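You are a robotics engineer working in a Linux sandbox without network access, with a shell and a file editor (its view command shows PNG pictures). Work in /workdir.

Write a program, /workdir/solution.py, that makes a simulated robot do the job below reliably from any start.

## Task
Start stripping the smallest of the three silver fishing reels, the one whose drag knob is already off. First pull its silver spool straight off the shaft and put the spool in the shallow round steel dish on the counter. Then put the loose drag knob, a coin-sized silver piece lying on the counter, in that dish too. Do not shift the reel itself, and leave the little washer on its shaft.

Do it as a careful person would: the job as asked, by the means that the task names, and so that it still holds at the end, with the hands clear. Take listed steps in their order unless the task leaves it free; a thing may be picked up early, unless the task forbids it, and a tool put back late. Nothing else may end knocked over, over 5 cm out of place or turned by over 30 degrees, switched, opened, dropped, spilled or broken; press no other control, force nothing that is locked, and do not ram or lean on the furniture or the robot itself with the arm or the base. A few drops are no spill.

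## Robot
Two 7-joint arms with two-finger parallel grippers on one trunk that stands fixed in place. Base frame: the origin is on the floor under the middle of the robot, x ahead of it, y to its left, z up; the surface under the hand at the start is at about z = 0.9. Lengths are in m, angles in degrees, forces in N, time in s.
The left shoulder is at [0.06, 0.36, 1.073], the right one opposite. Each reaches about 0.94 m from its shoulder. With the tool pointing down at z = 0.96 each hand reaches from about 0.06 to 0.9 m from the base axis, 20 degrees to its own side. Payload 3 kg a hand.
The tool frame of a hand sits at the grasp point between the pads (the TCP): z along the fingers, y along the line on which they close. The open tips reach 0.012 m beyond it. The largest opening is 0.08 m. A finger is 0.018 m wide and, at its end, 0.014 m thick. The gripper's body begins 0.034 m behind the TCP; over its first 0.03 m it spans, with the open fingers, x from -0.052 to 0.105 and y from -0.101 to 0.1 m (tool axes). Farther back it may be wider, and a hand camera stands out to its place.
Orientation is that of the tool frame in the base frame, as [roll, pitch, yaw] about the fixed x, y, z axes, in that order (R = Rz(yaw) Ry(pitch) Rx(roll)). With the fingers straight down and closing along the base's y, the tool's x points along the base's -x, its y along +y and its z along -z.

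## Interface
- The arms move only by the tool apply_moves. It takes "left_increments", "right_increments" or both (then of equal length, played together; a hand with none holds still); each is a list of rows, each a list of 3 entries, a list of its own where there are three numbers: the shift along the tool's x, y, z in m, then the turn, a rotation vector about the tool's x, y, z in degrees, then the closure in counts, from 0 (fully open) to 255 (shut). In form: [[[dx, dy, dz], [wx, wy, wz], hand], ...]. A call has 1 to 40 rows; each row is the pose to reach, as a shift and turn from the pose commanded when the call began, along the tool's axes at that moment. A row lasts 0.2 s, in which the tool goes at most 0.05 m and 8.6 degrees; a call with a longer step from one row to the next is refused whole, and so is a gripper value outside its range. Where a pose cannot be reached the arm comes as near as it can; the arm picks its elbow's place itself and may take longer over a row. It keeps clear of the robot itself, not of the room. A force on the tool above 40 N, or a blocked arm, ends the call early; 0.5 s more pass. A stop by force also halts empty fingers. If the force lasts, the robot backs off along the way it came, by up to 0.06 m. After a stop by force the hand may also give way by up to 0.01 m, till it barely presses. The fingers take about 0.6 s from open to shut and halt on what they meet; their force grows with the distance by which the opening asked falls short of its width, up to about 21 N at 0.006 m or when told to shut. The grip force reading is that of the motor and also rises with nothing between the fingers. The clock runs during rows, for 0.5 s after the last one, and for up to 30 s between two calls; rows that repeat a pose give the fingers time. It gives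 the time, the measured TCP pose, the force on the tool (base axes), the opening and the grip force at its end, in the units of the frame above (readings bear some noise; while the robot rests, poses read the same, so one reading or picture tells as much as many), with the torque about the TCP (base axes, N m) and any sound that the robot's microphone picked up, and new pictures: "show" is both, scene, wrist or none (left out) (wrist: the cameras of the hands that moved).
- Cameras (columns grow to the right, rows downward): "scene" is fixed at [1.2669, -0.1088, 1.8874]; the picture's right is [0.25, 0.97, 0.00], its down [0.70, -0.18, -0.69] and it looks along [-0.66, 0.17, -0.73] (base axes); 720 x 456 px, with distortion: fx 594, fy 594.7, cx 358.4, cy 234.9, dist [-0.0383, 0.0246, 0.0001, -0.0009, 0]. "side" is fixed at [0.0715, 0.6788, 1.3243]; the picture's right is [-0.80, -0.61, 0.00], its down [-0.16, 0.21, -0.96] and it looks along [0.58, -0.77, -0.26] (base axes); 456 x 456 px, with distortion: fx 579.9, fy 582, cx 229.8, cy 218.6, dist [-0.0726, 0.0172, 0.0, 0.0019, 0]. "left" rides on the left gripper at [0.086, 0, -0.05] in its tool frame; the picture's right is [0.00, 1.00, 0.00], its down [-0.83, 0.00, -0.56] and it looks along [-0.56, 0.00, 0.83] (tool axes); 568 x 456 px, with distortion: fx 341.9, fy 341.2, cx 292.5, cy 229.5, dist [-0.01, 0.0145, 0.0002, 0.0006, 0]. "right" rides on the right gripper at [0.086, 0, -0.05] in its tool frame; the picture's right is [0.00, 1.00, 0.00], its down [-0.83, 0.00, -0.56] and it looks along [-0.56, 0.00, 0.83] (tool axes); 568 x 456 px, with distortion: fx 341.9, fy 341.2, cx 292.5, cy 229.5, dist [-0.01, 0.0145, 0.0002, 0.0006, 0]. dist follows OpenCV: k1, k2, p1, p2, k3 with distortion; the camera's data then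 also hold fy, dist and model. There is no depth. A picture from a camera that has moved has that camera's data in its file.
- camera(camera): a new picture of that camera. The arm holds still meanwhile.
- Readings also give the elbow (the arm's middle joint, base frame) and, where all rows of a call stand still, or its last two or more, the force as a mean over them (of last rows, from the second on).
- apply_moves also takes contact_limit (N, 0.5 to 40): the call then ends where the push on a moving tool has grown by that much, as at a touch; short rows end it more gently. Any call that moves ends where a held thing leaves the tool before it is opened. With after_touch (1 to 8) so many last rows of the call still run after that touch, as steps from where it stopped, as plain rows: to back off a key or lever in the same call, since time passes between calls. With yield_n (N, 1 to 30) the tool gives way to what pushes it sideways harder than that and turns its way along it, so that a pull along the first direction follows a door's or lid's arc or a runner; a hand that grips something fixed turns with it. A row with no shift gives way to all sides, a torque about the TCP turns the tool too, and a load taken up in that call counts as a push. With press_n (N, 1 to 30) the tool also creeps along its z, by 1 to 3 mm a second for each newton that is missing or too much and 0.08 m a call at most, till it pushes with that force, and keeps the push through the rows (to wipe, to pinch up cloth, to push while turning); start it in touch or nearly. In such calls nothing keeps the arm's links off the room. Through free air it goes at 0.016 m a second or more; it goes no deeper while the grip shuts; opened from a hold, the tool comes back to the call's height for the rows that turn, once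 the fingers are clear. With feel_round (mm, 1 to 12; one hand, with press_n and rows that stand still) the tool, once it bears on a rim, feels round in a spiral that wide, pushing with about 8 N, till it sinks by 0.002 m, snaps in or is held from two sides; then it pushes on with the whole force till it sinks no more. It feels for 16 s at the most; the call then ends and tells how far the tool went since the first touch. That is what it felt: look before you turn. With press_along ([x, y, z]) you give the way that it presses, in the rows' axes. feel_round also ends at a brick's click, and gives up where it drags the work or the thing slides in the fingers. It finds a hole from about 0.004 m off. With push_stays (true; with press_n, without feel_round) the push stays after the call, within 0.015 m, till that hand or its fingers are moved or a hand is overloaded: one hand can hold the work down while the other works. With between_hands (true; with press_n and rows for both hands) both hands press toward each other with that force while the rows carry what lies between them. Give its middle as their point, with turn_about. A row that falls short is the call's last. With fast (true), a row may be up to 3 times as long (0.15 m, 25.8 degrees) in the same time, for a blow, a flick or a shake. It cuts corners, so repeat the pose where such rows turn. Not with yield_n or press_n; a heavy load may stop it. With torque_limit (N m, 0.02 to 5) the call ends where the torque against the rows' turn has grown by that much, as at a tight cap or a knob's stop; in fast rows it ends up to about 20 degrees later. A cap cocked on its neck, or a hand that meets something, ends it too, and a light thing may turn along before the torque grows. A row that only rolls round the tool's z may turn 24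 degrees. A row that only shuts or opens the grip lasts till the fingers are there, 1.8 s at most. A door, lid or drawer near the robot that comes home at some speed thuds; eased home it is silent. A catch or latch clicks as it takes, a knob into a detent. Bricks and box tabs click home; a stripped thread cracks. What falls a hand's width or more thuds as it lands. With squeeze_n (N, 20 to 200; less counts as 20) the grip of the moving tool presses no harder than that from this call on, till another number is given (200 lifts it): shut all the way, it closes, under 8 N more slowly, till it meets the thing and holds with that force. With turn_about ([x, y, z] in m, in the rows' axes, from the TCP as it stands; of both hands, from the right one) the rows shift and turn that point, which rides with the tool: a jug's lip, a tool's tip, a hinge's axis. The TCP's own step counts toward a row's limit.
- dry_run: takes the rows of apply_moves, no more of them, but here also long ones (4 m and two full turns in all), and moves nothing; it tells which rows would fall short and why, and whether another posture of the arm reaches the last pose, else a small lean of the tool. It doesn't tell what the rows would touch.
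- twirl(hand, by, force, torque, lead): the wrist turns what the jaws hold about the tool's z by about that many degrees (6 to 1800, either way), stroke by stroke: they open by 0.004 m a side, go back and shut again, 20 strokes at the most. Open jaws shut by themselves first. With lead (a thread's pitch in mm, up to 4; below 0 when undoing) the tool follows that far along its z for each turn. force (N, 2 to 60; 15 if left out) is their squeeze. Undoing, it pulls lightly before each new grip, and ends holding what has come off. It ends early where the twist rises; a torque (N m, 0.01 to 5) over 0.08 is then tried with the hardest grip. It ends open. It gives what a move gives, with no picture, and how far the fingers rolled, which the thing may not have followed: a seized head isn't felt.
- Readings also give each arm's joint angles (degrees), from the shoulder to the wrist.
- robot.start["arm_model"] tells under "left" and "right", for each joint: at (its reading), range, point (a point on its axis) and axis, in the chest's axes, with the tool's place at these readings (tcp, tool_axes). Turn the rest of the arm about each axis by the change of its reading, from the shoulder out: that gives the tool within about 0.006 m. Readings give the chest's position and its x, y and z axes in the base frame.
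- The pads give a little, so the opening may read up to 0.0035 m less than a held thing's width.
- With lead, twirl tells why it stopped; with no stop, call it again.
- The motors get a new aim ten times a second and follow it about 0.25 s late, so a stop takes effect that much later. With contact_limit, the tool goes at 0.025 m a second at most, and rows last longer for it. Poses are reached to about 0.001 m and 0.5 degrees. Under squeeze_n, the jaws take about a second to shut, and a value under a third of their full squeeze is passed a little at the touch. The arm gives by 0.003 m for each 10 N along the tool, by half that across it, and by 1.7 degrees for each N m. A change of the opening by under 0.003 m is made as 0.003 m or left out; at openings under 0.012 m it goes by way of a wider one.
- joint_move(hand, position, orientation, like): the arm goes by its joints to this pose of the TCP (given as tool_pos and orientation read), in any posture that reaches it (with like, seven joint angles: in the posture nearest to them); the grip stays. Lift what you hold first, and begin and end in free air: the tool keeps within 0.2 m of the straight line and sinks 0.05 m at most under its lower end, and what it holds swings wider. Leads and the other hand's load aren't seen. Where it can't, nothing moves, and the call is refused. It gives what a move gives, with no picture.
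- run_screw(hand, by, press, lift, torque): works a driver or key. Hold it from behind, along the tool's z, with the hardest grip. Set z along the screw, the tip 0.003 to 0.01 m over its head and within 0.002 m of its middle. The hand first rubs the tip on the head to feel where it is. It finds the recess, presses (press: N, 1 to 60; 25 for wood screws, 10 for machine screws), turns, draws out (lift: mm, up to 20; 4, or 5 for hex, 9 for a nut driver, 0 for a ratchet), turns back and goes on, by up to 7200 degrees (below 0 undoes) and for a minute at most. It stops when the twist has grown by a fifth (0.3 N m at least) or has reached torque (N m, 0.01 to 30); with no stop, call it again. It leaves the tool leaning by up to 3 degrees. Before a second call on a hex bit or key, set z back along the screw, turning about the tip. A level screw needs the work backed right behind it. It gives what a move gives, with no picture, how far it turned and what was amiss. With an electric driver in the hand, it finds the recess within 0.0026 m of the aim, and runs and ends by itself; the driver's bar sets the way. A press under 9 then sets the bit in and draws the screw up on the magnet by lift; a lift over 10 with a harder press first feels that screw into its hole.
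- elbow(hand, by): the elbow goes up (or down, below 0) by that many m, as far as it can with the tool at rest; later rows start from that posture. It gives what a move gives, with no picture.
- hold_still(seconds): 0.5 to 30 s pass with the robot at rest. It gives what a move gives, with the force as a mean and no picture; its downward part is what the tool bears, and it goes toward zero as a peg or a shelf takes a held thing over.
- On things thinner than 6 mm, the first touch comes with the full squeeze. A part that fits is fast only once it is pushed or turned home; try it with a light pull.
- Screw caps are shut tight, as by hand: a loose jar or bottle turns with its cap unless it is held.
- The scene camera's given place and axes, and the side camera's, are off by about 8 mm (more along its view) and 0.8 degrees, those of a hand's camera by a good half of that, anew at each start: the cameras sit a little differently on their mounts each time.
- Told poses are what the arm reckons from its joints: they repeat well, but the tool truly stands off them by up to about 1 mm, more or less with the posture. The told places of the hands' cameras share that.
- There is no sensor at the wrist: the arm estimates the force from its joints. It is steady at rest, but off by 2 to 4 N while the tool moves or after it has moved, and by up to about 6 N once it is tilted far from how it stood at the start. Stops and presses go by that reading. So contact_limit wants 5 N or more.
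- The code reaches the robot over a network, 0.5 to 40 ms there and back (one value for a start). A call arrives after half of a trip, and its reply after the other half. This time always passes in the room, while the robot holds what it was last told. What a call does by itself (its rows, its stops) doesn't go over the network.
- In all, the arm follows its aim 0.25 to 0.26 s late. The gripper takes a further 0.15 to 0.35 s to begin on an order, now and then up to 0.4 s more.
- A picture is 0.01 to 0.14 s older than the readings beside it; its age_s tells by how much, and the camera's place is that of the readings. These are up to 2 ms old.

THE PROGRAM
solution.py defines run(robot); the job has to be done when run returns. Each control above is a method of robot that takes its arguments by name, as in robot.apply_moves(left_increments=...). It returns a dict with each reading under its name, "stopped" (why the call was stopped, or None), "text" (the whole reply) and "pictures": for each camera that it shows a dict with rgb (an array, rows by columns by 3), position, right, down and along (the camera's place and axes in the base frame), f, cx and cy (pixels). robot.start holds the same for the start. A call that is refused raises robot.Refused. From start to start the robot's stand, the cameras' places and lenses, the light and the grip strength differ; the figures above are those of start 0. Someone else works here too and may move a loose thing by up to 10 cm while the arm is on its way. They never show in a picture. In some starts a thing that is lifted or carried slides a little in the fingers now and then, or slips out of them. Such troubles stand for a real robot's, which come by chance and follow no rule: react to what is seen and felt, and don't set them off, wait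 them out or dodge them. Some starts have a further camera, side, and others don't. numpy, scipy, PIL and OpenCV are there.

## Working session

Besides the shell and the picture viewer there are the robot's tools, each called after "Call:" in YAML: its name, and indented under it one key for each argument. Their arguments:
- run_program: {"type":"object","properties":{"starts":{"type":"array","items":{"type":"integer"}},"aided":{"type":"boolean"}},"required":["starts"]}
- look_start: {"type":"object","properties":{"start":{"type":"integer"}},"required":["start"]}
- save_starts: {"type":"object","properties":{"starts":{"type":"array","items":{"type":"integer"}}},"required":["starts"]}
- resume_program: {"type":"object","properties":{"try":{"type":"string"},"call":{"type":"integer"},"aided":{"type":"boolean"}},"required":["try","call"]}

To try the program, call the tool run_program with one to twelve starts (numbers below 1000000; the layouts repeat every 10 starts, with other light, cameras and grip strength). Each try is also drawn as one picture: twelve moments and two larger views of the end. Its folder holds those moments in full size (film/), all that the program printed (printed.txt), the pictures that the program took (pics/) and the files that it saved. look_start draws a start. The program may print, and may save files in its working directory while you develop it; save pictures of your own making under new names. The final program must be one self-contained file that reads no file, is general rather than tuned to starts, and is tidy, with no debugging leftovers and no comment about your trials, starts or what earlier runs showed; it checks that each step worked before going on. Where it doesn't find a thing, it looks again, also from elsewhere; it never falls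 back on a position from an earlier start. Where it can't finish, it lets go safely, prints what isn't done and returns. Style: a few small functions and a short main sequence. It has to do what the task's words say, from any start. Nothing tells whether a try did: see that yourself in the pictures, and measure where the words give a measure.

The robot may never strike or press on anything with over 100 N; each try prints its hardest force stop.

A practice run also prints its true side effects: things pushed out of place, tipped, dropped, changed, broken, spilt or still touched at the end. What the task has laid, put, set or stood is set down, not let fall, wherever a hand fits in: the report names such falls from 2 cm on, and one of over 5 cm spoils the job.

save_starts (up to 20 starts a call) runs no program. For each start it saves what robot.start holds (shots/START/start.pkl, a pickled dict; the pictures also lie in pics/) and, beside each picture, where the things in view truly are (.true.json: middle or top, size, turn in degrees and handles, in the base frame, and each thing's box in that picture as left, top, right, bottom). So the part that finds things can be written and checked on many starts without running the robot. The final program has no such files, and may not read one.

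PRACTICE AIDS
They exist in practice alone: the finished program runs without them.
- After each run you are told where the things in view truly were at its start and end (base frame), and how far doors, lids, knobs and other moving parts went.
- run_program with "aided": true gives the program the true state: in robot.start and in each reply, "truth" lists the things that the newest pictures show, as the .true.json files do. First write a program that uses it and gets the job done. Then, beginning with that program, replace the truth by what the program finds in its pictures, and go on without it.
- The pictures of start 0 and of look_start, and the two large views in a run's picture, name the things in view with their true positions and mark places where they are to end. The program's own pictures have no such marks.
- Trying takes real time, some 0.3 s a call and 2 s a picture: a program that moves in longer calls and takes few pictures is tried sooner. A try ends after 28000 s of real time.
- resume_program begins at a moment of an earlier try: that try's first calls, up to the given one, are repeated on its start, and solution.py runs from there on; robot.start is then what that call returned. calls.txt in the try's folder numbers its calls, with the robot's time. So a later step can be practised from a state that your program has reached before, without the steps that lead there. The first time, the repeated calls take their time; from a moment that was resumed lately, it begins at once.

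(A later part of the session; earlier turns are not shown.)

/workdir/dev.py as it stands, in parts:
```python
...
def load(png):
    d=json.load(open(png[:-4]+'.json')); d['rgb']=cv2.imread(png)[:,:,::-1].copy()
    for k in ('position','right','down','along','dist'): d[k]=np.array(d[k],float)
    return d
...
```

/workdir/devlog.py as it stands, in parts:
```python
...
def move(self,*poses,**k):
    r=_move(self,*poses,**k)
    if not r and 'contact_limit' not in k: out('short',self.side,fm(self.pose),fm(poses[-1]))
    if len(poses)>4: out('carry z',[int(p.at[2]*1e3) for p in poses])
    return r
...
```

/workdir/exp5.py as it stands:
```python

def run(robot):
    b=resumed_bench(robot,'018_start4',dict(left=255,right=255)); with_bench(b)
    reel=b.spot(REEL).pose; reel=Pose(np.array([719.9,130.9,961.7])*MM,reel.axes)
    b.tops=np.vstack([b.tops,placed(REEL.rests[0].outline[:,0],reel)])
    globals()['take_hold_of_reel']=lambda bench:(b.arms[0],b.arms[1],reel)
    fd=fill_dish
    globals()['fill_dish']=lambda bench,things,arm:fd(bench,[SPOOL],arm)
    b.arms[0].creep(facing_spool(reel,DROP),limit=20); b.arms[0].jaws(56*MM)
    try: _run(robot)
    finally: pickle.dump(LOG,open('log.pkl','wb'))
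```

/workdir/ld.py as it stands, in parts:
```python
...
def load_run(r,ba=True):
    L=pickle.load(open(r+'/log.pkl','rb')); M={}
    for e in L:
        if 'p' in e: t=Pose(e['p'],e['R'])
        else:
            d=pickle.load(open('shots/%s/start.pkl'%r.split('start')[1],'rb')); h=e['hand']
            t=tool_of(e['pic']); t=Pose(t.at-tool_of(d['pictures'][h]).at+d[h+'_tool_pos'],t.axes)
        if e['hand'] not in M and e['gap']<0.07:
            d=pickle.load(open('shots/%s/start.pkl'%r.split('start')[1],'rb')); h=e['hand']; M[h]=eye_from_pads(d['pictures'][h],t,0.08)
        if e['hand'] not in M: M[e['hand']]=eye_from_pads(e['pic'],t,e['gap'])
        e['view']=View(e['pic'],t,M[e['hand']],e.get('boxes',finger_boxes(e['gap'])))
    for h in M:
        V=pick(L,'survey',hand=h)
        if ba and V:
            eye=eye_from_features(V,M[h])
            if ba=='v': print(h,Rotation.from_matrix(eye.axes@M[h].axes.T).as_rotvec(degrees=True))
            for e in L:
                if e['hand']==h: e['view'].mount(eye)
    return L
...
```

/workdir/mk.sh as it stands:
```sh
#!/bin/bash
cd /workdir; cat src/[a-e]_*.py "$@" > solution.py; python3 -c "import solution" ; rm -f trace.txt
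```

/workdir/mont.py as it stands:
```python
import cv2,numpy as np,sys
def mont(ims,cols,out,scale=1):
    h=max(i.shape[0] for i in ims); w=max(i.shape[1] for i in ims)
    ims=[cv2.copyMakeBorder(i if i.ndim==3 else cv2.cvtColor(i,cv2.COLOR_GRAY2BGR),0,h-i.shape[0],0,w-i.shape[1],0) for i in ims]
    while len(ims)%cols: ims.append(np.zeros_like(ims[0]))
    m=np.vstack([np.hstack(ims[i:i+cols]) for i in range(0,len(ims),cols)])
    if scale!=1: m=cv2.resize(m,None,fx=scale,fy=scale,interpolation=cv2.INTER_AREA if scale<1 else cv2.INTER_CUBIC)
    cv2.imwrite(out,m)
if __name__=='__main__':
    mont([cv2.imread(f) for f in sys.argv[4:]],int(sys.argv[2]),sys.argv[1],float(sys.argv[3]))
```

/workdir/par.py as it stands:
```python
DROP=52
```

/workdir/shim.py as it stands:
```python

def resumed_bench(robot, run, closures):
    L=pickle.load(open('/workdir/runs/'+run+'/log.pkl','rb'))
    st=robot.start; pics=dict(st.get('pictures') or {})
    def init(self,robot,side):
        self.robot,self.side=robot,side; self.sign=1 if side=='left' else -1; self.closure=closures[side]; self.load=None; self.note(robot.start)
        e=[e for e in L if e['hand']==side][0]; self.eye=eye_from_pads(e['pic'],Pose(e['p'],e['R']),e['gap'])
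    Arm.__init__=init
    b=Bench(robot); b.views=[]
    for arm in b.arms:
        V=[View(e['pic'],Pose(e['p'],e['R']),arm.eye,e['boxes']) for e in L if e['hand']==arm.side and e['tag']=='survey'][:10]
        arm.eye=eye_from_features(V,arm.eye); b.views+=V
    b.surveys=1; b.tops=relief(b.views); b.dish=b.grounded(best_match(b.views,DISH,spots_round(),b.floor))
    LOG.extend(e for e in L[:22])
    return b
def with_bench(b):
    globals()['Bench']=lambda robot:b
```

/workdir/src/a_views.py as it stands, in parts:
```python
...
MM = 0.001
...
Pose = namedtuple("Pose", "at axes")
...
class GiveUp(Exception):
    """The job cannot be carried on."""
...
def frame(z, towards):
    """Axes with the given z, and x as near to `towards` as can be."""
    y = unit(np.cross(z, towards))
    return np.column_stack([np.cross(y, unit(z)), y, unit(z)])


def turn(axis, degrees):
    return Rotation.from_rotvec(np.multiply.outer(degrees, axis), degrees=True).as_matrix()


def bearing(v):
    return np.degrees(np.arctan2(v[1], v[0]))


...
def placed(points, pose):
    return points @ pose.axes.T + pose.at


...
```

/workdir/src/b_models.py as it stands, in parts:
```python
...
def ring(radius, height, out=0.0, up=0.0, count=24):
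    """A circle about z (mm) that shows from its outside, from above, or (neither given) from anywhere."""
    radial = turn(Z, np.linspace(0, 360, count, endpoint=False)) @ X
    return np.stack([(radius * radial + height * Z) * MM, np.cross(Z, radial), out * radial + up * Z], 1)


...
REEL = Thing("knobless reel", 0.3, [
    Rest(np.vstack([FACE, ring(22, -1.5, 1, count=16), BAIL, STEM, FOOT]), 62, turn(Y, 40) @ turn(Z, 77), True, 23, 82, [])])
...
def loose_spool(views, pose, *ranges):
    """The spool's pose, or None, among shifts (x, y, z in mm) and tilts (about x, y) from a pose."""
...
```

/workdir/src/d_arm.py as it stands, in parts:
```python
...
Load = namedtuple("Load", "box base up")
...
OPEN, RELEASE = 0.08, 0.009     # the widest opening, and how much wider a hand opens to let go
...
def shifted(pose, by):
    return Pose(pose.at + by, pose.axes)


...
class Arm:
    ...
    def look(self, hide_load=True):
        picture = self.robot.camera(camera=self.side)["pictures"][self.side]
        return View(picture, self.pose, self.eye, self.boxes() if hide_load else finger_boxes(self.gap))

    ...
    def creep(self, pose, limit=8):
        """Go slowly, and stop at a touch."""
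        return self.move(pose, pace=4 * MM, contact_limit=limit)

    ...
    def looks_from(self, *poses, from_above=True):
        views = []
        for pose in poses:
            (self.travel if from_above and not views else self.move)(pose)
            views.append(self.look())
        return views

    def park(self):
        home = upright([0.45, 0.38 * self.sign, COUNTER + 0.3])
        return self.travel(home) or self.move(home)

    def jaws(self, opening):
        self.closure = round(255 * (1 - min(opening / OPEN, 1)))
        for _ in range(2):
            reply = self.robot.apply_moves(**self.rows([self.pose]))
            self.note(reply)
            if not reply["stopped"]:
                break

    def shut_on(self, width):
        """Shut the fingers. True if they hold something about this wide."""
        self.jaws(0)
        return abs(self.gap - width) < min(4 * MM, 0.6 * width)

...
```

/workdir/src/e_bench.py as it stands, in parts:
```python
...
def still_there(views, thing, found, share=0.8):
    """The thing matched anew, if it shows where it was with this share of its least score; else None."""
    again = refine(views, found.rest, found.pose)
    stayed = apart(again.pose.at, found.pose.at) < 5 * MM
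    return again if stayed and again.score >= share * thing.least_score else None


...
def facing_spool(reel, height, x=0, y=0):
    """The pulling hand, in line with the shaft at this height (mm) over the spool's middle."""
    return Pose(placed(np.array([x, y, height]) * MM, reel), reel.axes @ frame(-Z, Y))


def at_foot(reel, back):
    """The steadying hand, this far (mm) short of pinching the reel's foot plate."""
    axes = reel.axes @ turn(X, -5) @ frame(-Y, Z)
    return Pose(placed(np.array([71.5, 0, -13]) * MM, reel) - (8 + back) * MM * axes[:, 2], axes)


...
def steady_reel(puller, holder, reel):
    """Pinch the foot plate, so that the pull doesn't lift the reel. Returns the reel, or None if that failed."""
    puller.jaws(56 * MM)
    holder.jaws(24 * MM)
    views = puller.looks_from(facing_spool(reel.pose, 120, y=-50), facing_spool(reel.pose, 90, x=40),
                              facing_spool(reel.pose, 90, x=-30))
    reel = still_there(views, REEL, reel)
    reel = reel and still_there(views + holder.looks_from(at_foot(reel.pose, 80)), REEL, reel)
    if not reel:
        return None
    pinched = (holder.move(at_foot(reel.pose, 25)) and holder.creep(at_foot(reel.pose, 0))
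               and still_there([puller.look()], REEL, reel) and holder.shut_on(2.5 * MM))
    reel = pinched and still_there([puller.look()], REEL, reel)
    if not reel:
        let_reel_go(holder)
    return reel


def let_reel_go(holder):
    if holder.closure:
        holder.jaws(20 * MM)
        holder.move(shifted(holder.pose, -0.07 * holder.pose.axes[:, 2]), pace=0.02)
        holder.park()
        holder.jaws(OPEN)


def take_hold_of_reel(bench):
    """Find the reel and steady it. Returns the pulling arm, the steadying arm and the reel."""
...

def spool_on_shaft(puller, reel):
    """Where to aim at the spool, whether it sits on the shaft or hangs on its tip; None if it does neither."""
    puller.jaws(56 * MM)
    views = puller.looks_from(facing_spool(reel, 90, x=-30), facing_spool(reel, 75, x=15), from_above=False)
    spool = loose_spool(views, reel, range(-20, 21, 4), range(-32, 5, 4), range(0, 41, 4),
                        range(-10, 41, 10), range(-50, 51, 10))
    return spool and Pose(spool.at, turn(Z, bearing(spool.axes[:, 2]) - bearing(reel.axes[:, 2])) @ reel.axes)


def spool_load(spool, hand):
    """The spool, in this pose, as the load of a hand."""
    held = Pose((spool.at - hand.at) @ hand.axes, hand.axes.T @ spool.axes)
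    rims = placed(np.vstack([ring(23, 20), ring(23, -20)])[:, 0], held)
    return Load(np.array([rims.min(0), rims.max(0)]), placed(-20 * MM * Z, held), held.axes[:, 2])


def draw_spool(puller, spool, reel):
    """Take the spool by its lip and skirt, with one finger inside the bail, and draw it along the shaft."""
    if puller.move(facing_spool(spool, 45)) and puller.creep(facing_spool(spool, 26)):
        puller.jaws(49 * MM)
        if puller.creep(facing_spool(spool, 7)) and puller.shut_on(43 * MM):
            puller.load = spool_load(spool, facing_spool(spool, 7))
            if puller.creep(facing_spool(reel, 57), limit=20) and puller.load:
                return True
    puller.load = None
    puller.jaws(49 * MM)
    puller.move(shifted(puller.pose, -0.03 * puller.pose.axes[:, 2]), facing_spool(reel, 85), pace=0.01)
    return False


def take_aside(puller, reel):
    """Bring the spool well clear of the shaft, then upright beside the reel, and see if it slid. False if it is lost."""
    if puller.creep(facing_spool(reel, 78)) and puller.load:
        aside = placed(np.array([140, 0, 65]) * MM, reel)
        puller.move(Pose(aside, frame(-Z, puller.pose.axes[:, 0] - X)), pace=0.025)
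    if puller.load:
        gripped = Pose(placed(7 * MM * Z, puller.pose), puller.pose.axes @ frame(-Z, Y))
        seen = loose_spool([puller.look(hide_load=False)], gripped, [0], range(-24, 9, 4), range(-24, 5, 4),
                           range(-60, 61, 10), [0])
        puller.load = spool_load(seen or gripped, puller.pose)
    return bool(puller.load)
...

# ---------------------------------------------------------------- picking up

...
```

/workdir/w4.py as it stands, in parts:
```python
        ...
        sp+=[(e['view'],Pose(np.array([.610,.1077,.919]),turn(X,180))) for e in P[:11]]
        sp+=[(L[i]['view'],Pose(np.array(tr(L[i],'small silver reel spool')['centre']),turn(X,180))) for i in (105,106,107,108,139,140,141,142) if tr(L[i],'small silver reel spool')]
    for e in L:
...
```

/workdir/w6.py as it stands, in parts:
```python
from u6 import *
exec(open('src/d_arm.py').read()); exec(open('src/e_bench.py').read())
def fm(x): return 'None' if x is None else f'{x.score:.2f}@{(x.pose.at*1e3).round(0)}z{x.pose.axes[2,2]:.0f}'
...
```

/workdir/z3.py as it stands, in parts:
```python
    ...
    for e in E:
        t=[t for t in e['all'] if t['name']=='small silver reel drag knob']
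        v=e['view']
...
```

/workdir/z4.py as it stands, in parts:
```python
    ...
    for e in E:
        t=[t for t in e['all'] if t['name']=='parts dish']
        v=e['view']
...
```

```bash
cd /workdir && cat runs/023_start4/trace.txt | cut -c1-130; cat > sh.py <<'E'
import sys
from ld import *
r='runs/'+sys.argv[1]; L=pickle.load(open(r+'/log.pkl','rb')); t0=float(sys.argv[2]) if len(sys.argv)>2 else 0; t1=float(sys.argv[3]) if len(sys.argv)>3 else 1e9
ims=[]
for e in L:
    if e['tag'] in('survey','start') or not t0<=e['t']<=t1: continue
    im=e['pic']['rgb'][...,::-1].copy(); cv2.putText(im,f"{e['t']:.0f} {e['tag']}",(2,20),0,0.7,(0,255,0),2); ims.append(im)
    print(int(e['t']),e['tag'],e['hand'],[(t['name'][-5:],t['centre'],t['tilt']) for t in e['all'] or [] if t['name'] in('small silver reel spool','small silver reel drag knob','parts dish')])
mont(ims[:12],4,'v/a.png',0.75)
E
python3 sh.py 023_start4
```

```text
92 best_match dish 20 0.62@[473.2 -49.8 896.8]z1 
92 best_match knobless reel 20 0.44@[721.7 131.9 961.2]az94 
121 spool_on_shaft None 
180 best_match dish 20 0.65@[473.6 -50.  896.7]z1 
180 best_match spool 20 0.50@[650.4 195.9 918.9]z1 
180 plan_grasp left w43 -40.0 0 
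214 still_there spool 3 0.59@[649.9 195.3 919.2]z1 
214 still_there spool 1 0.62@[650.  195.1 919.2]z1 
220 shut left 0.0426 [649.6 195.  924.8]y-40
220 pick_up spool left 
220 plan_set_down [463.1 -31.8 929. ]y-55 
224 carry z [954, 954, 954, 954, 954, 954, 954, 954, 954, 954, 954, 954, 954, 954, 954, 954]
224 still_there dish 1 0.62@[473.3 -49.1 900. ]z1 
225 still_there dish 1 0.58@[473.1 -49.3 900. ]z1 
226 still_there dish 1 0.60@[473.  -49.2 900. ]z1 
229 touch [463.4 -31.8 932.1]y-55
283 best_match dish 20 0.67@[474.4 -51.2 897.4]z1 
283 best_match spool 20 0.53@[463.8 -32.8 920.2]z1 
120 spool_on_shaft left [('spool', [0.65, 0.195, 0.919], 0), (' knob', [0.757, 0.035, 0.906], 0)]
121 spool_on_shaft left [('spool', [0.65, 0.195, 0.919], 0), (' knob', [0.757, 0.035, 0.906], 0)]
212 pick_up left [('spool', [0.65, 0.195, 0.919], 0), (' dish', [0.473, -0.05, 0.911], 0), (' knob', [0.757, 0.035, 0.906], 0)]
213 pick_up left [('spool', [0.65, 0.195, 0.919], 0), (' dish', [0.473, -0.05, 0.911], 0), (' knob', [0.757, 0.035, 0.906], 0)]
214 pick_up left [('spool', [0.65, 0.195, 0.919], 0), (' dish', [0.473, -0.05, 0.911], 0), (' knob', [0.757, 0.035, 0.906], 0)]
223 sight_dish left [('spool', [0.463, -0.032, 0.945], 0), (' dish', [0.473, -0.05, 0.911], 0), (' knob', [0.757, 0.035, 0.906], 0)]
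224 <genexpr> left [('spool', [0.463, -0.032, 0.939], 0), (' dish', [0.473, -0.05, 0.911], 0), (' knob', [0.757, 0.035, 0.906], 0)]
225 <genexpr> left [('spool', [0.463, -0.031, 0.933], 0), (' dish', [0.473, -0.05, 0.911], 0), (' knob', [0.757, 0.035, 0.906], 0)]
```

View /workdir/v/a.png

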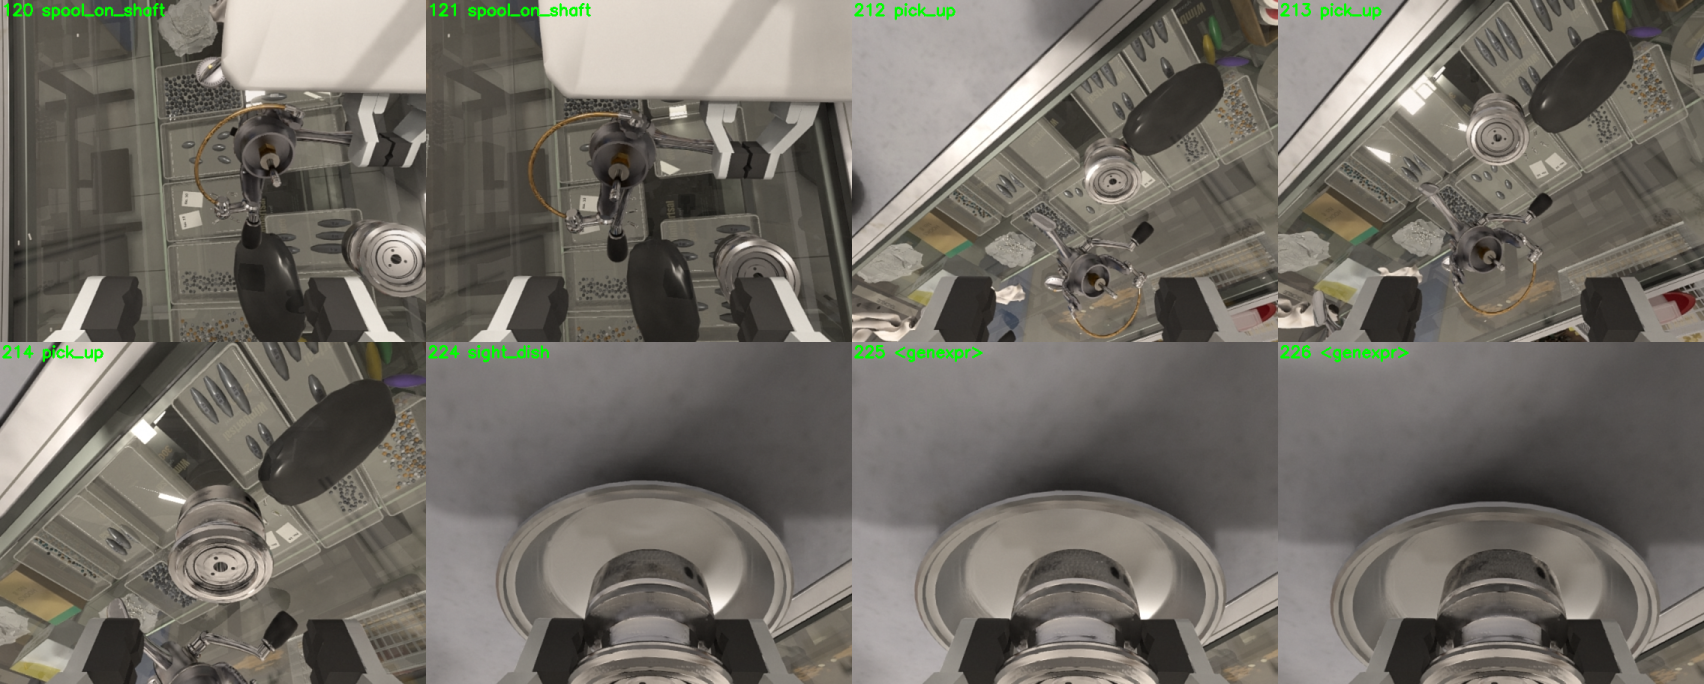

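```bash
cd /workdir && sed -i 's/    b.arms\[0\].creep(facing_spool(reel,DROP),limit=20); b.arms\[0\].jaws(56\*MM)/    [b.arms[0].creep(facing_spool(reel,*d),limit=20) for d in DROP]; b.arms[0].jaws(56*MM)/' exp5.py; echo "DROP=[(48,),(48,0,-13),(31,0,-13)]" > par.py; ./mk.sh devlog.py shim.py exp5.py par.py
```

```text
(no output)
```

Call:
resume_program:
  try: "018_start4"
  call: 71
  aided: true

```text
start 4: the program ran to its end; ended at 239 s after 80 calls; force stops 0; side effects: reel small was pushed out of place; picture: runs/024_start4/film.png
truly, at the start (base frame, m): small silver reel middle [0.694, 0.114, 0.938], turned -103.0 degrees; small silver reel spool middle [0.722, 0.131, 0.962], turned -103.0 degrees; parts dish middle [0.473, -0.05, 0.911], turned -90.0 degrees; small silver reel drag knob middle [0.757, 0.035, 0.906], turned -90.0 degrees; medium silver reel drag knob middle [0.773, -0.131, 0.99], turned -129.0 degrees; crumpled tissue middle [0.665, -0.222, 0.912], its own corners [[0.686, -0.151, 0.911], [0.731, -0.171, 0.914], [0.639, -0.288, 0.9], [0.619, -0.294, 0.91]], 20% lying open; medium silver reel spool middle [0.766, -0.146, 0.97], turned -129.0 degrees; large silver reel bail middle [0.748, -0.29, 0.996], turned to -0.0 degrees (shut 0.0, open 118.0); medium silver reel rotor middle [0.761, -0.159, 0.953], turned to -0.0 degrees (shut 0.0, open 360.0); large silver reel drag knob middle [0.777, -0.266, 1.005], turned -115.0 degrees; medium silver reel bail middle [0.788, -0.158, 0.979], turned to -0.0 degrees (shut 0.0, open 118.0); bronze reel bail middle [0.701, 0.398, 1.0], turned to -0.0 degrees (shut 0.0, open 118.0); bronze reel drag knob middle [0.678, 0.428, 1.002], turned -93.0 degrees; medium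 silver reel middle [0.73, -0.149, 0.943], turned -129.0 degrees; bronze reel spool middle [0.682, 0.41, 0.98], turned -93.0 degrees; large silver reel spool middle [0.775, -0.285, 0.982], turned -115.0 degrees
truly, at the end (base frame, m): small silver reel middle [0.736, 0.167, 0.952], turned -62.0 degrees; small silver reel spool middle [0.451, -0.052, 0.923], turned -159.0 degrees; parts dish middle [0.473, -0.05, 0.911], turned -90.0 degrees; small silver reel drag knob middle [0.757, 0.035, 0.906], turned -90.0 degrees; bronze reel drag knob middle [0.678, 0.428, 1.002], turned -93.0 degrees; bronze reel spool middle [0.682, 0.41, 0.98], turned -93.0 degrees; bronze reel bail middle [0.701, 0.398, 1.0], turned to -0.0 degrees (shut 0.0, open 118.0); bronze reel rotor middle [0.686, 0.394, 0.96], turned to -0.0 degrees (shut 0.0, open 360.0); bronze reel middle [0.648, 0.382, 0.949], turned -93.0 degrees; bronze reel anti-reverse switch middle [0.714, 0.378, 0.944], turned to -22.0 degrees (shut -22.0, open 22.0); large silver reel bail middle [0.748, -0.29, 0.996], turned to -0.0 degrees (shut 0.0, open 118.0); bronze reel crank middle [0.688, 0.417, 0.917], turned to -0.0 degrees (shut 0.0, open 360.0); bronze reel grip middle [0.691, 0.471, 0.917], turned to 0.0 degrees (shut 0.0, open 360.0); crumpled tissue middle [0.665, -0.222, 0.912], its own corners [[0.686, -0.151, 0.911], [0.731, -0.171, 0.914], [0.639, -0.288, 0.9], [0.619, -0.294, 0.91]], 20% lying open; large silver reel drag knob middle [0.777, -0.266, 1.005], turned -115.0 degrees; pen middle [0.71, -0.41, 0.904], turned -145.0 degrees
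truly, parts that move: large silver reel bail turns from 0 (shut) to 118 (open) degrees: -0 at the start, -0 to -0 on the way, -0 at the end; medium silver reel rotor turns from 0 (shut) to 360 (open) degrees: -0 at the start, -0 to -0 on the way, -0 at the end; medium silver reel bail turns from 0 (shut) to 118 (open) degrees: -0 at the start, -0 to -0 on the way, -0 at the end; bronze reel bail turns from 0 (shut) to 118 (open) degrees: -0 at the start, -0 to -0 on the way, -0 at the end; small silver reel bail turns from 0 (shut) to 118 (open) degrees: -0 at the start, -0 to -0 on the way, -0 at the end; small silver reel rotor turns from 0 (shut) to 360 (open) degrees: 1.3 at the start, 1.3 to 9.4 on the way, 7.3 at the end; small silver reel anti-reverse switch turns from -22 (shut) to 22 (open) degrees: -22 at the start, -22 to -21.9 on the way, -21.9 at the end; small silver reel crank turns from 0 (shut) to 360 (open) degrees: 0.2 at the start, 0.2 to 1.8 on the way, 1.4 at the end
```

```bash
cd /workdir && cat runs/024_start4/trace.txt | cut -c1-130; python3 sh.py 024_start4
```

```text
92 best_match dish 20 0.62@[473.2 -49.8 896.8]z1 
92 best_match knobless reel 20 0.44@[721.7 131.9 961.2]az94 
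124 spool_on_shaft [723.7 157.9 965. ]y-11 
141 shut left 0.0434 [723.5 162.6 970.1]y73
141 load [-0. -0. 27.] [ 0.  0. -1.]
144 draw_spool True 
148 load [-3. -2. 26.] [ 0.3   0.15 -0.94]
148 take_aside True 
148 plan_set_down [457.2 -49.9 930.3]y19 
153 carry z [955, 955, 955, 955, 955, 955, 955, 959, 963, 971, 971, 971, 971, 963, 955]
153 still_there dish 1 0.53@[472.6 -49.3 900. ]z1 
154 still_there dish 1 0.52@[472.4 -49.2 900. ]z1 
155 still_there dish 1 0.49@[472.3 -49.2 900. ]z1 
158 touch [457.8 -50.5 925.7]y19
207 best_match dish 20 0.65@[473.7 -50.8 896.8]z1 
207 best_match spool 20 0.52@[451.9 -52.5 920.2]z1 
123 spool_on_shaft left [('spool', [0.724, 0.157, 0.969], 39), (' knob', [0.757, 0.035, 0.906], 0)]
124 spool_on_shaft left [('spool', [0.722, 0.157, 0.968], 43), (' knob', [0.757, 0.035, 0.906], 0)]
148 take_aside left [('spool', [0.575, 0.184, 0.988], 21), (' knob', [0.757, 0.035, 0.906], 0)]
152 sight_dish left [('spool', [0.451, -0.052, 0.952], 2), (' dish', [0.473, -0.05, 0.911], 0), (' knob', [0.757, 0.035, 0.906], 0)]
153 <genexpr> left [('spool', [0.451, -0.051, 0.946], 2), (' dish', [0.473, -0.05, 0.911], 0), (' knob', [0.757, 0.035, 0.906], 0)]
154 <genexpr> left [('spool', [0.451, -0.052, 0.94], 2), (' dish', [0.473, -0.05, 0.911], 0), (' knob', [0.757, 0.035, 0.906], 0)]
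```

View /workdir/v/a.png

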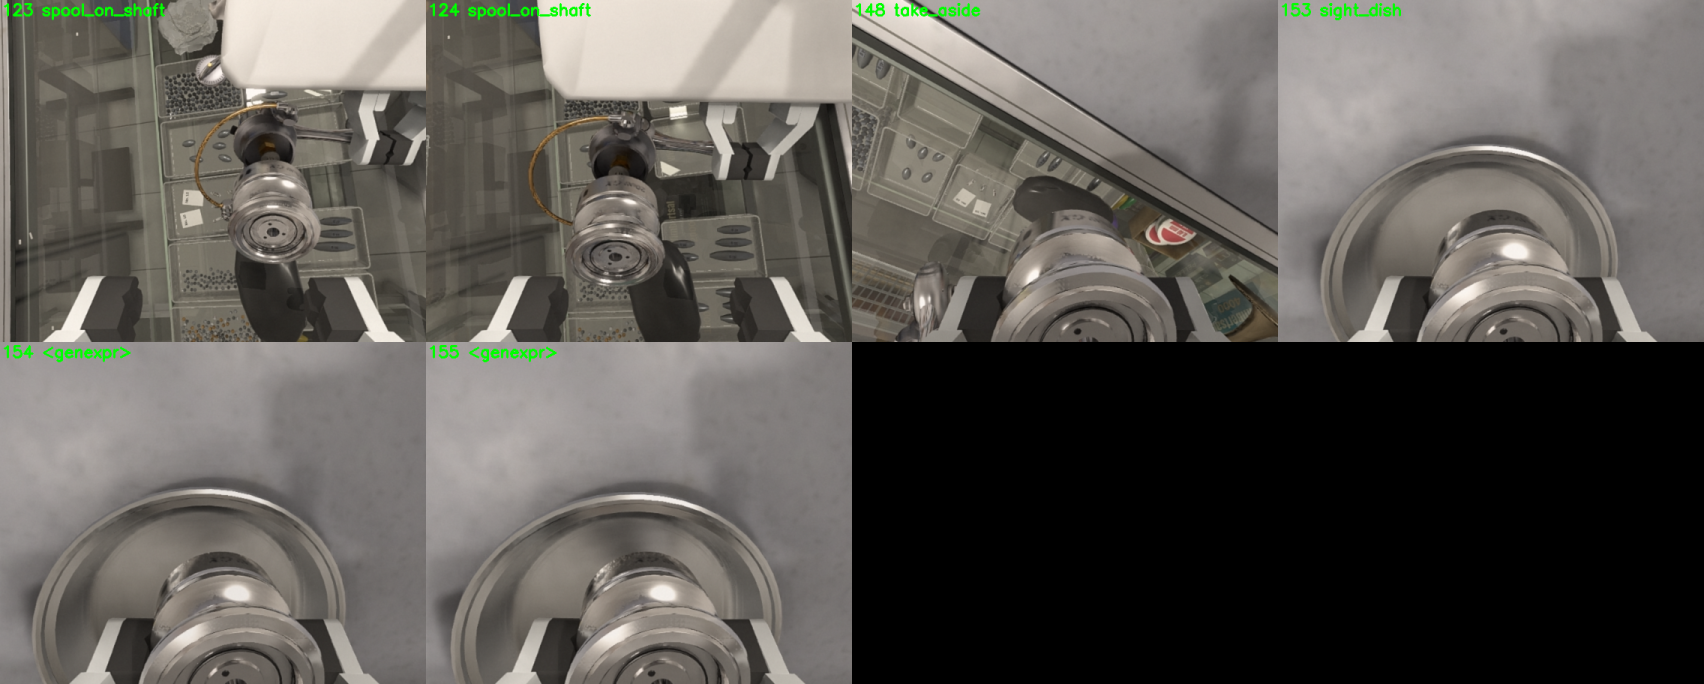

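```bash
cd /workdir && ls runs/024_start4/film; sed -n 72,100p runs/024_start4/calls.txt | tr '\n' ';'; python3 - <<'E'
import cv2,glob
from mont import mont
fs=sorted(glob.glob('runs/024_start4/film/*.png'))
mont([cv2.imread(f)[200:400,220:520] for f in fs],4,'v/a.png',1.6)
E
```

```text
00_90s.png
01_117s.png
02_123s.png
03_133s.png
04_141s.png
05_149s.png
06_167s.png
07_177s.png
08_187s.png
09_197s.png
10_238s.png
11_239s.png
72 117.0 s apply_moves;73 118.5 s apply_moves;74 120.2 s apply_moves;75 121.3 s apply_moves;76 122.1 s apply_moves;77 123.2 s apply_moves;78 123.2 s camera;79 124.3 s apply_moves;80 124.3 s camera;81 127.0 s apply_moves;82 128.5 s apply_moves;83 132.8 s apply_moves;84 134.2 s apply_moves;85 135.1 s apply_moves;86 136.8 s apply_moves;87 137.7 s apply_moves;88 139.4 s apply_moves;89 141.0 s apply_moves;90 143.7 s apply_moves;91 145.7 s apply_moves;92 148.0 s apply_moves;93 148.0 s camera;94 148.6 s dry_run;95 152.6 s apply_moves;96 152.6 s camera;97 153.8 s apply_moves;98 153.8 s camera;99 154.9 s apply_moves;100 154.9 s camera;
```

View /workdir/v/a.png

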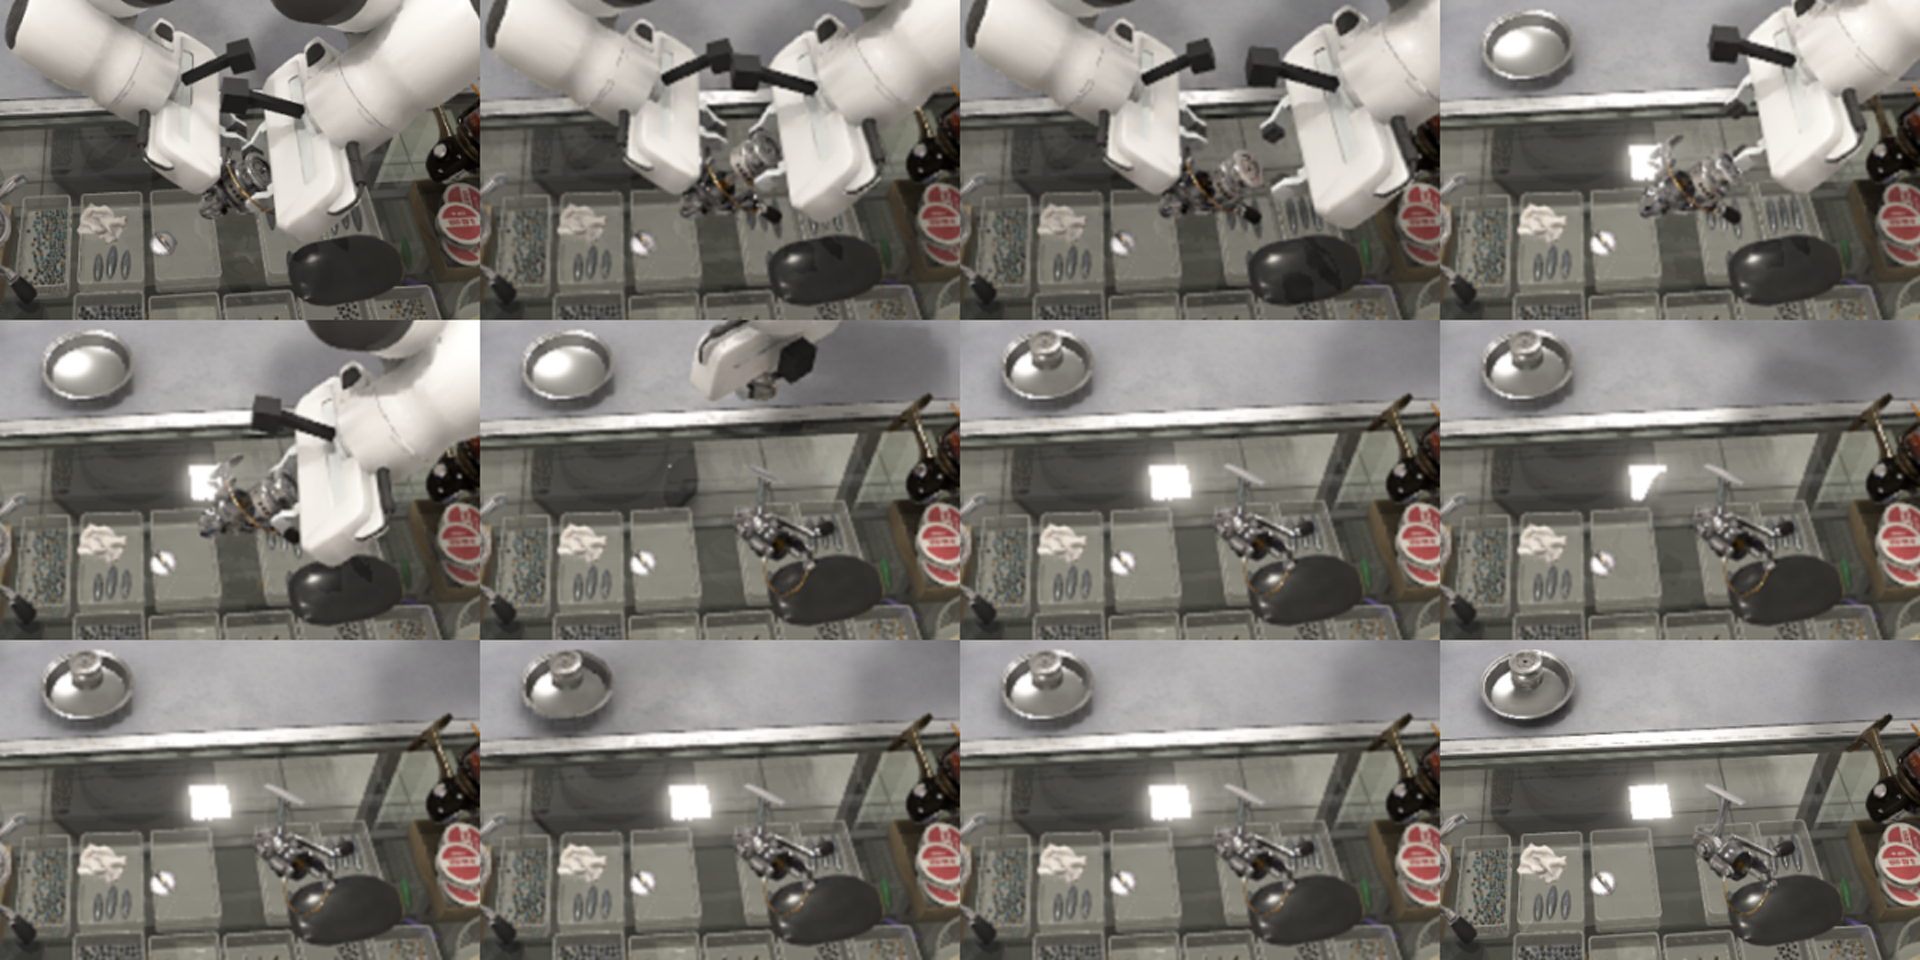

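```bash
cd /workdir && cat > solution.py <<'E'
import numpy as np
np.set_printoptions(suppress=True,precision=1)
def run(robot):
    from scipy.spatial.transform import Rotation
    def show(r):
        R=Rotation.from_euler('xyz',r['left_orientation'],degrees=True).as_matrix(); p=np.array(r['left_tool_pos'])
        T={t['name']:t for t in r.get('truth',[])}
        t=T.get('small silver reel spool'); q=T.get('small silver reel')
        print(f"{r['time_s']:.1f} gap {r['left_finger_gap']*1e3:.1f} F",np.array(r['left_contact_force'])@R,'spool',t and ((np.array(t['centre'])-p)@R*1e3,t['tilt']),'reel',q and (q['centre'],q['yaw']),(r['stopped'] or '')[:50])
    show(robot.apply_moves(left_increments=[[[0,0,0],[0,0,0],255]],show='both'))
    for i in range(5):
        r=robot.apply_moves(left_increments=[[[0,0,-0.004],[0,0,0],255],[[0,0,-0.008],[0,0,0],255]],contact_limit=20,show='both'); show(r)
E
```

```text
(no output)
```

Call:
resume_program:
  try: "024_start4"
  call: 89
  aided: true

```text
start 4: the program ran to its end; ended at 147 s after 6 calls; force stops 0; side effects: reel small was pushed out of place; reel small spool is still touched; reel small does not stay where it was left; picture: runs/025_start4/film.png
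truly, at the start (base frame, m): small silver reel middle [0.694, 0.114, 0.938], turned -103.0 degrees; small silver reel spool middle [0.722, 0.131, 0.962], turned -103.0 degrees; parts dish middle [0.473, -0.05, 0.911], turned -90.0 degrees; small silver reel drag knob middle [0.757, 0.035, 0.906], turned -90.0 degrees; medium silver reel drag knob middle [0.773, -0.131, 0.99], turned -129.0 degrees; crumpled tissue middle [0.665, -0.222, 0.912], its own corners [[0.686, -0.151, 0.911], [0.731, -0.171, 0.914], [0.639, -0.288, 0.9], [0.619, -0.294, 0.91]], 20% lying open; medium silver reel spool middle [0.766, -0.146, 0.97], turned -129.0 degrees; large silver reel bail middle [0.748, -0.29, 0.996], turned to -0.0 degrees (shut 0.0, open 118.0); medium silver reel rotor middle [0.761, -0.159, 0.953], turned to -0.0 degrees (shut 0.0, open 360.0); large silver reel drag knob middle [0.777, -0.266, 1.005], turned -115.0 degrees; medium silver reel bail middle [0.788, -0.158, 0.979], turned to -0.0 degrees (shut 0.0, open 118.0); bronze reel bail middle [0.701, 0.398, 1.0], turned to -0.0 degrees (shut 0.0, open 118.0); bronze reel drag knob middle [0.678, 0.428, 1.002], turned -93.0 degrees; medium silver reel middle [0.73, -0.149, 0.943], turned -129.0 degrees; bronze reel spool middle [0.682, 0.41, 0.98], turned -93.0 degrees; large silver reel spool middle [0.775, -0.285, 0.982], turned -115.0 degrees
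truly, at the end (base frame, m): small silver reel middle [0.69, 0.154, 0.956], turned -101.0 degrees; small silver reel spool middle [0.722, 0.181, 1.0], turned -99.0 degrees; parts dish middle [0.473, -0.05, 0.911], turned -90.0 degrees; small silver reel drag knob middle [0.757, 0.035, 0.906], turned -90.0 degrees; small silver reel bail middle [0.741, 0.167, 0.985], turned to -0.0 degrees (shut 0.0, open 118.0); small silver reel washer middle [0.719, 0.158, 0.98], turned -101.0 degrees; small silver reel rotor middle [0.719, 0.154, 0.964], turned to 10.7 degrees (shut 0.0, open 360.0); small silver reel grip middle [0.735, 0.22, 0.956], turned to 2.2 degrees (shut 0.0, open 360.0); small silver reel crank middle [0.724, 0.182, 0.94], turned to 2.1 degrees (shut 0.0, open 360.0); small silver reel anti-reverse switch middle [0.737, 0.144, 0.945], turned to -22.0 degrees (shut -22.0, open 22.0); bronze reel anti-reverse switch middle [0.714, 0.378, 0.944], turned to -22.0 degrees (shut -22.0, open 22.0); bronze reel middle [0.648, 0.382, 0.949], turned -93.0 degrees; bronze reel bail middle [0.701, 0.398, 1.0], turned to -0.0 degrees (shut 0.0, open 118.0); bronze reel rotor middle [0.686, 0.394, 0.96], turned to -0.0 degrees (shut 0.0, open 360.0); bronze reel spool middle [0.682, 0.41, 0.98], turned -93.0 degrees; torn tissue scrap middle [0.732, -0.029, 0.906], its own corners [[0.704, -0.042, 0.902], [0.739, -0.055, 0.9], [0.748, -0.024, 0.902], [0.729, -0.002, 0.9]], 64% lying open
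truly, parts that move: large silver reel bail turns from 0 (shut) to 118 (open) degrees: -0 at the start, -0 to -0 on the way, -0 at the end; medium silver reel rotor turns from 0 (shut) to 360 (open) degrees: -0 at the start, -0 to -0 on the way, -0 at the end; medium silver reel bail turns from 0 (shut) to 118 (open) degrees: -0 at the start, -0 to -0 on the way, -0 at the end; bronze reel bail turns from 0 (shut) to 118 (open) degrees: -0 at the start, -0 to -0 on the way, -0 at the end; small silver reel bail turns from 0 (shut) to 118 (open) degrees: -0 at the start, -0 to -0 on the way, -0 at the end; small silver reel rotor turns from 0 (shut) to 360 (open) degrees: 1.3 at the start, 1.3 to 10.8 on the way, 10.7 at the end; small silver reel anti-reverse switch turns from -22 (shut) to 22 (open) degrees: -22 at the start, -22 to -22 on the way, -22 at the end; small silver reel crank turns from 0 (shut) to 360 (open) degrees: 0.2 at the start, 0.2 to 2.1 on the way, 2.1 at the end
141.9 gap 43.4 F [ 0.5 -1.9 -0.9] spool (array([3.2, 0.8, 5.2]), 44) reel ([0.693, 0.113, 0.938], -104.0) 
142.9 gap 43.2 F [-2.2 -1.7  2.4] spool (array([3.7, 0.7, 4.7]), 38) reel ([0.693, 0.121, 0.94], -103.0) 
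143.8 gap 43.2 F [-1.3 -0.6  4.6] spool (array([5. , 0.7, 4.8]), 32) reel ([0.695, 0.129, 0.941], -100.0) 
144.8 gap 43.2 F [-1.7 -2.3  3.9] spool (array([5.5, 0.8, 4.3]), 26) reel ([0.697, 0.138, 0.943], -97.0) 
145.7 gap 43.2 F [-0.3 -0.4  2.9] spool (array([6. , 0.3, 4.8]), 25) reel ([0.697, 0.144, 0.948], -97.0) 
146.6 gap 43.2 F [-1.1 -2.1  3.4] spool (array([5.3, 0.7, 5.5]), 25) reel ([0.69, 0.154, 0.956], -101.0)
```

```bash
cd /workdir && python3 - <<'E'
import cv2,glob
from mont import mont
fs=sorted(glob.glob('runs/025_start4/pics/*left.png'))[-6:]; gs=sorted(glob.glob('runs/025_start4/pics/*scene.png'))[-6:]
mont([cv2.imread(f)[60:456,100:460] for f in fs]+[cv2.resize(cv2.imread(f)[290:422,370:490],None,fx=3,fy=3,interpolation=cv2.INTER_CUBIC) for f in gs],6,'v/a.png',0.9)
E
```

```text
(no output)
```

View /workdir/v/a.png

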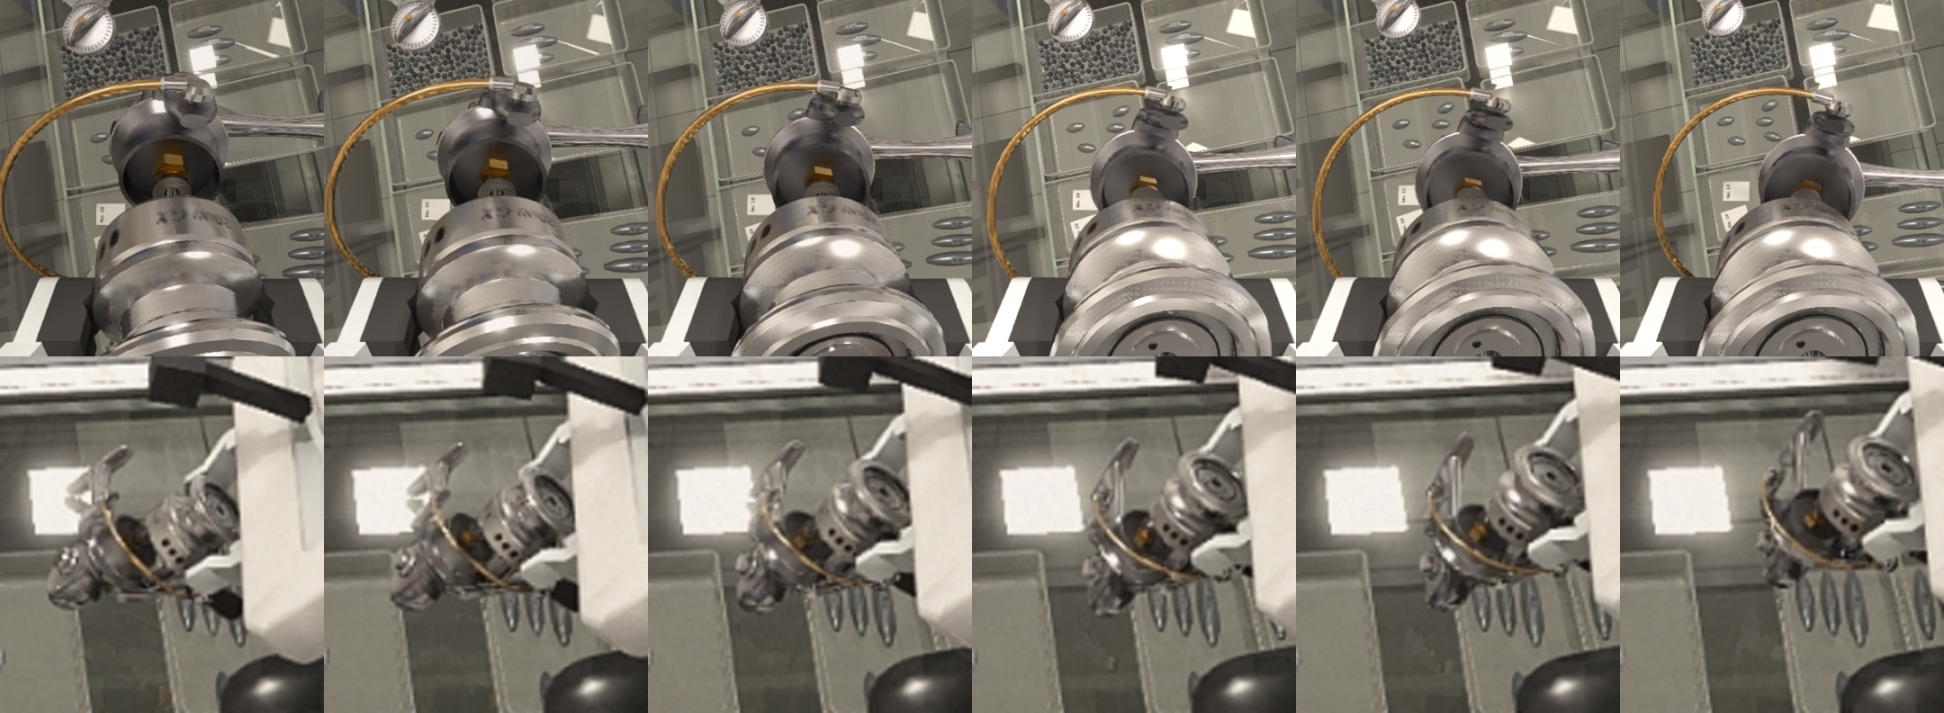

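```bash
cd /workdir && python3 - <<'E'
s=open('src/e_bench.py').read()
def sub(a,b):
    global s
    assert s.count(a)==1,(a,s.count(a)); s=s.replace(a,b)
sub('''    if holder.closure:
        holder.jaws(20 * MM)
        holder.move(shifted(holder.pose, -0.07 * holder.pose.axes[:, 2]), pace=0.02)
        holder.park()
        holder.jaws(OPEN)
''','''    holder.jaws(20 * MM)
    holder.move(shifted(holder.pose, -0.07 * holder.pose.axes[:, 2]), pace=0.02)
    holder.park()
''')
sub('''    pinched = (holder.move(at_foot(reel.pose, 25)) and holder.creep(at_foot(reel.pose, 0))
               and still_there([puller.look()], REEL, reel) and holder.shut_on(2.5 * MM))
    reel = pinched and still_there([puller.look()], REEL, reel)
    if not reel:
        let_reel_go(holder)
    return reel
''','''    if (holder.move(at_foot(reel.pose, 25)) and holder.creep(at_foot(reel.pose, 0))
            and still_there([puller.look()], REEL, reel) and holder.shut_on(2.5 * MM)):
        return reel
    let_reel_go(holder)
    return None
''')
a=s.index('def spool_on_shaft'); b=s.index('# ---------------------------------------------------------------- picking up')
s=s[:a]+'''def spool_on_shaft(puller, reel):
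    """Where to aim at the spool, whether it sits on the shaft or hangs on its tip; None if it does neither."""
    puller.jaws(56 * MM)
    views = puller.looks_from(facing_spool(reel, 90, x=-30), facing_spool(reel, 75, x=15), from_above=False)
    spool = loose_spool(views, reel, range(-20, 21, 4), range(-32, 5, 4), range(0, 41, 4),
                        range(-10, 41, 10), range(-50, 51, 10))
    if not spool:
        return None
    askew = bearing(reel.axes.T @ spool.axes[:, 2] @ frame(Y, Z))
    return Pose(spool.at, reel.axes @ turn(Y, np.clip(askew, -15, 15) if abs(askew) > 5 else 0))


def spool_load(spool, hand):
    """The spool, in this pose, as the load of a hand."""
    held = Pose((spool.at - hand.at) @ hand.axes, hand.axes.T @ spool.axes)
    rims = placed(np.vstack([ring(23, 20), ring(23, -20)])[:, 0], held)
    return Load(np.array([rims.min(0), rims.max(0)]), placed(-20 * MM * Z, held), held.axes[:, 2])


def draw_spool(puller, spool, reel):
    """Take the spool by its lip and skirt, with one finger inside the bail, and draw it well clear of the shaft."""
    clear = facing_spool(Pose(spool.at, reel.axes), 75 - (spool.at - reel.at) @ reel.axes[:, 2] / MM)
    if puller.move(facing_spool(spool, 45)) and puller.creep(facing_spool(spool, 26)):
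        puller.jaws(49 * MM)
        if puller.creep(facing_spool(spool, 7)) and puller.shut_on(43 * MM):
            puller.load = spool_load(spool, facing_spool(spool, 7))
            if puller.creep(clear, limit=20) and puller.load:
                return True
    puller.load = None
    puller.jaws(49 * MM)
    puller.move(shifted(puller.pose, -0.03 * puller.pose.axes[:, 2]), facing_spool(reel, 85), pace=0.01)
    return False


def take_aside(puller, reel):
    """Bring the spool upright beside the reel, and see whether it has slid in the fingers."""
    aside = placed(np.array([140, 0, 65]) * MM, reel)
    puller.move(Pose(aside, frame(-Z, puller.pose.axes[:, 0] - X)), pace=0.025)
    if puller.load:
        gripped = Pose(placed(7 * MM * Z, puller.pose), puller.pose.axes @ frame(-Z, Y))
        seen = loose_spool([puller.look(hide_load=False)], gripped, [0], range(-24, 9, 4), range(-24, 5, 4),
                           range(-60, 61, 10), [0])
        puller.load = spool_load(seen or gripped, puller.pose)


def pull_spool(bench):
    """Take the spool off the reel. Returns the arm that pulled; its hand is empty if the spool got away."""
    puller, holder, reel = take_hold_of_reel(bench)
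    try:
        for _ in range(6):
            spool = spool_on_shaft(puller, reel)
            if not spool or draw_spool(puller, spool, reel):
                break
        else:
            raise GiveUp("the spool does not come off the shaft")
    finally:
        let_reel_go(holder)
    if puller.load:
        take_aside(puller, reel)
    return puller


'''+s[b:]
sub("askew = bearing(reel.axes.T @ spool.axes[:, 2] @ frame(Y, Z))","askew = np.degrees(np.arcsin(spool.axes[:, 2] @ reel.axes[:, 0]))")
open('src/e_bench.py','w').write(s)
E
sed -i 's/; b.arms\[0\].jaws(56\*MM)$/; b.arms[0].jaws(56*MM)/' exp5.py; cat >> exp5.py <<'E'
_ps=put_in_dish
def put_in_dish(bench,arm):
    if QUICK: raise SystemExit
    _ps(bench,arm)
E
printf "DROP=[]\nQUICK=1\n" > par.py; sed -i 's/raise SystemExit/raise GiveUp("quick")/; s/    try: _run(robot)/    if QUICK: globals()["put_aside"]=lambda *a:None; Arm.park=(lambda p: lambda self: self.load or p(self))(Arm.park)\n    try: _run(robot)/' exp5.py; ./mk.sh devlog.py shim.py exp5.py par.py
```

```text
(no output)
```

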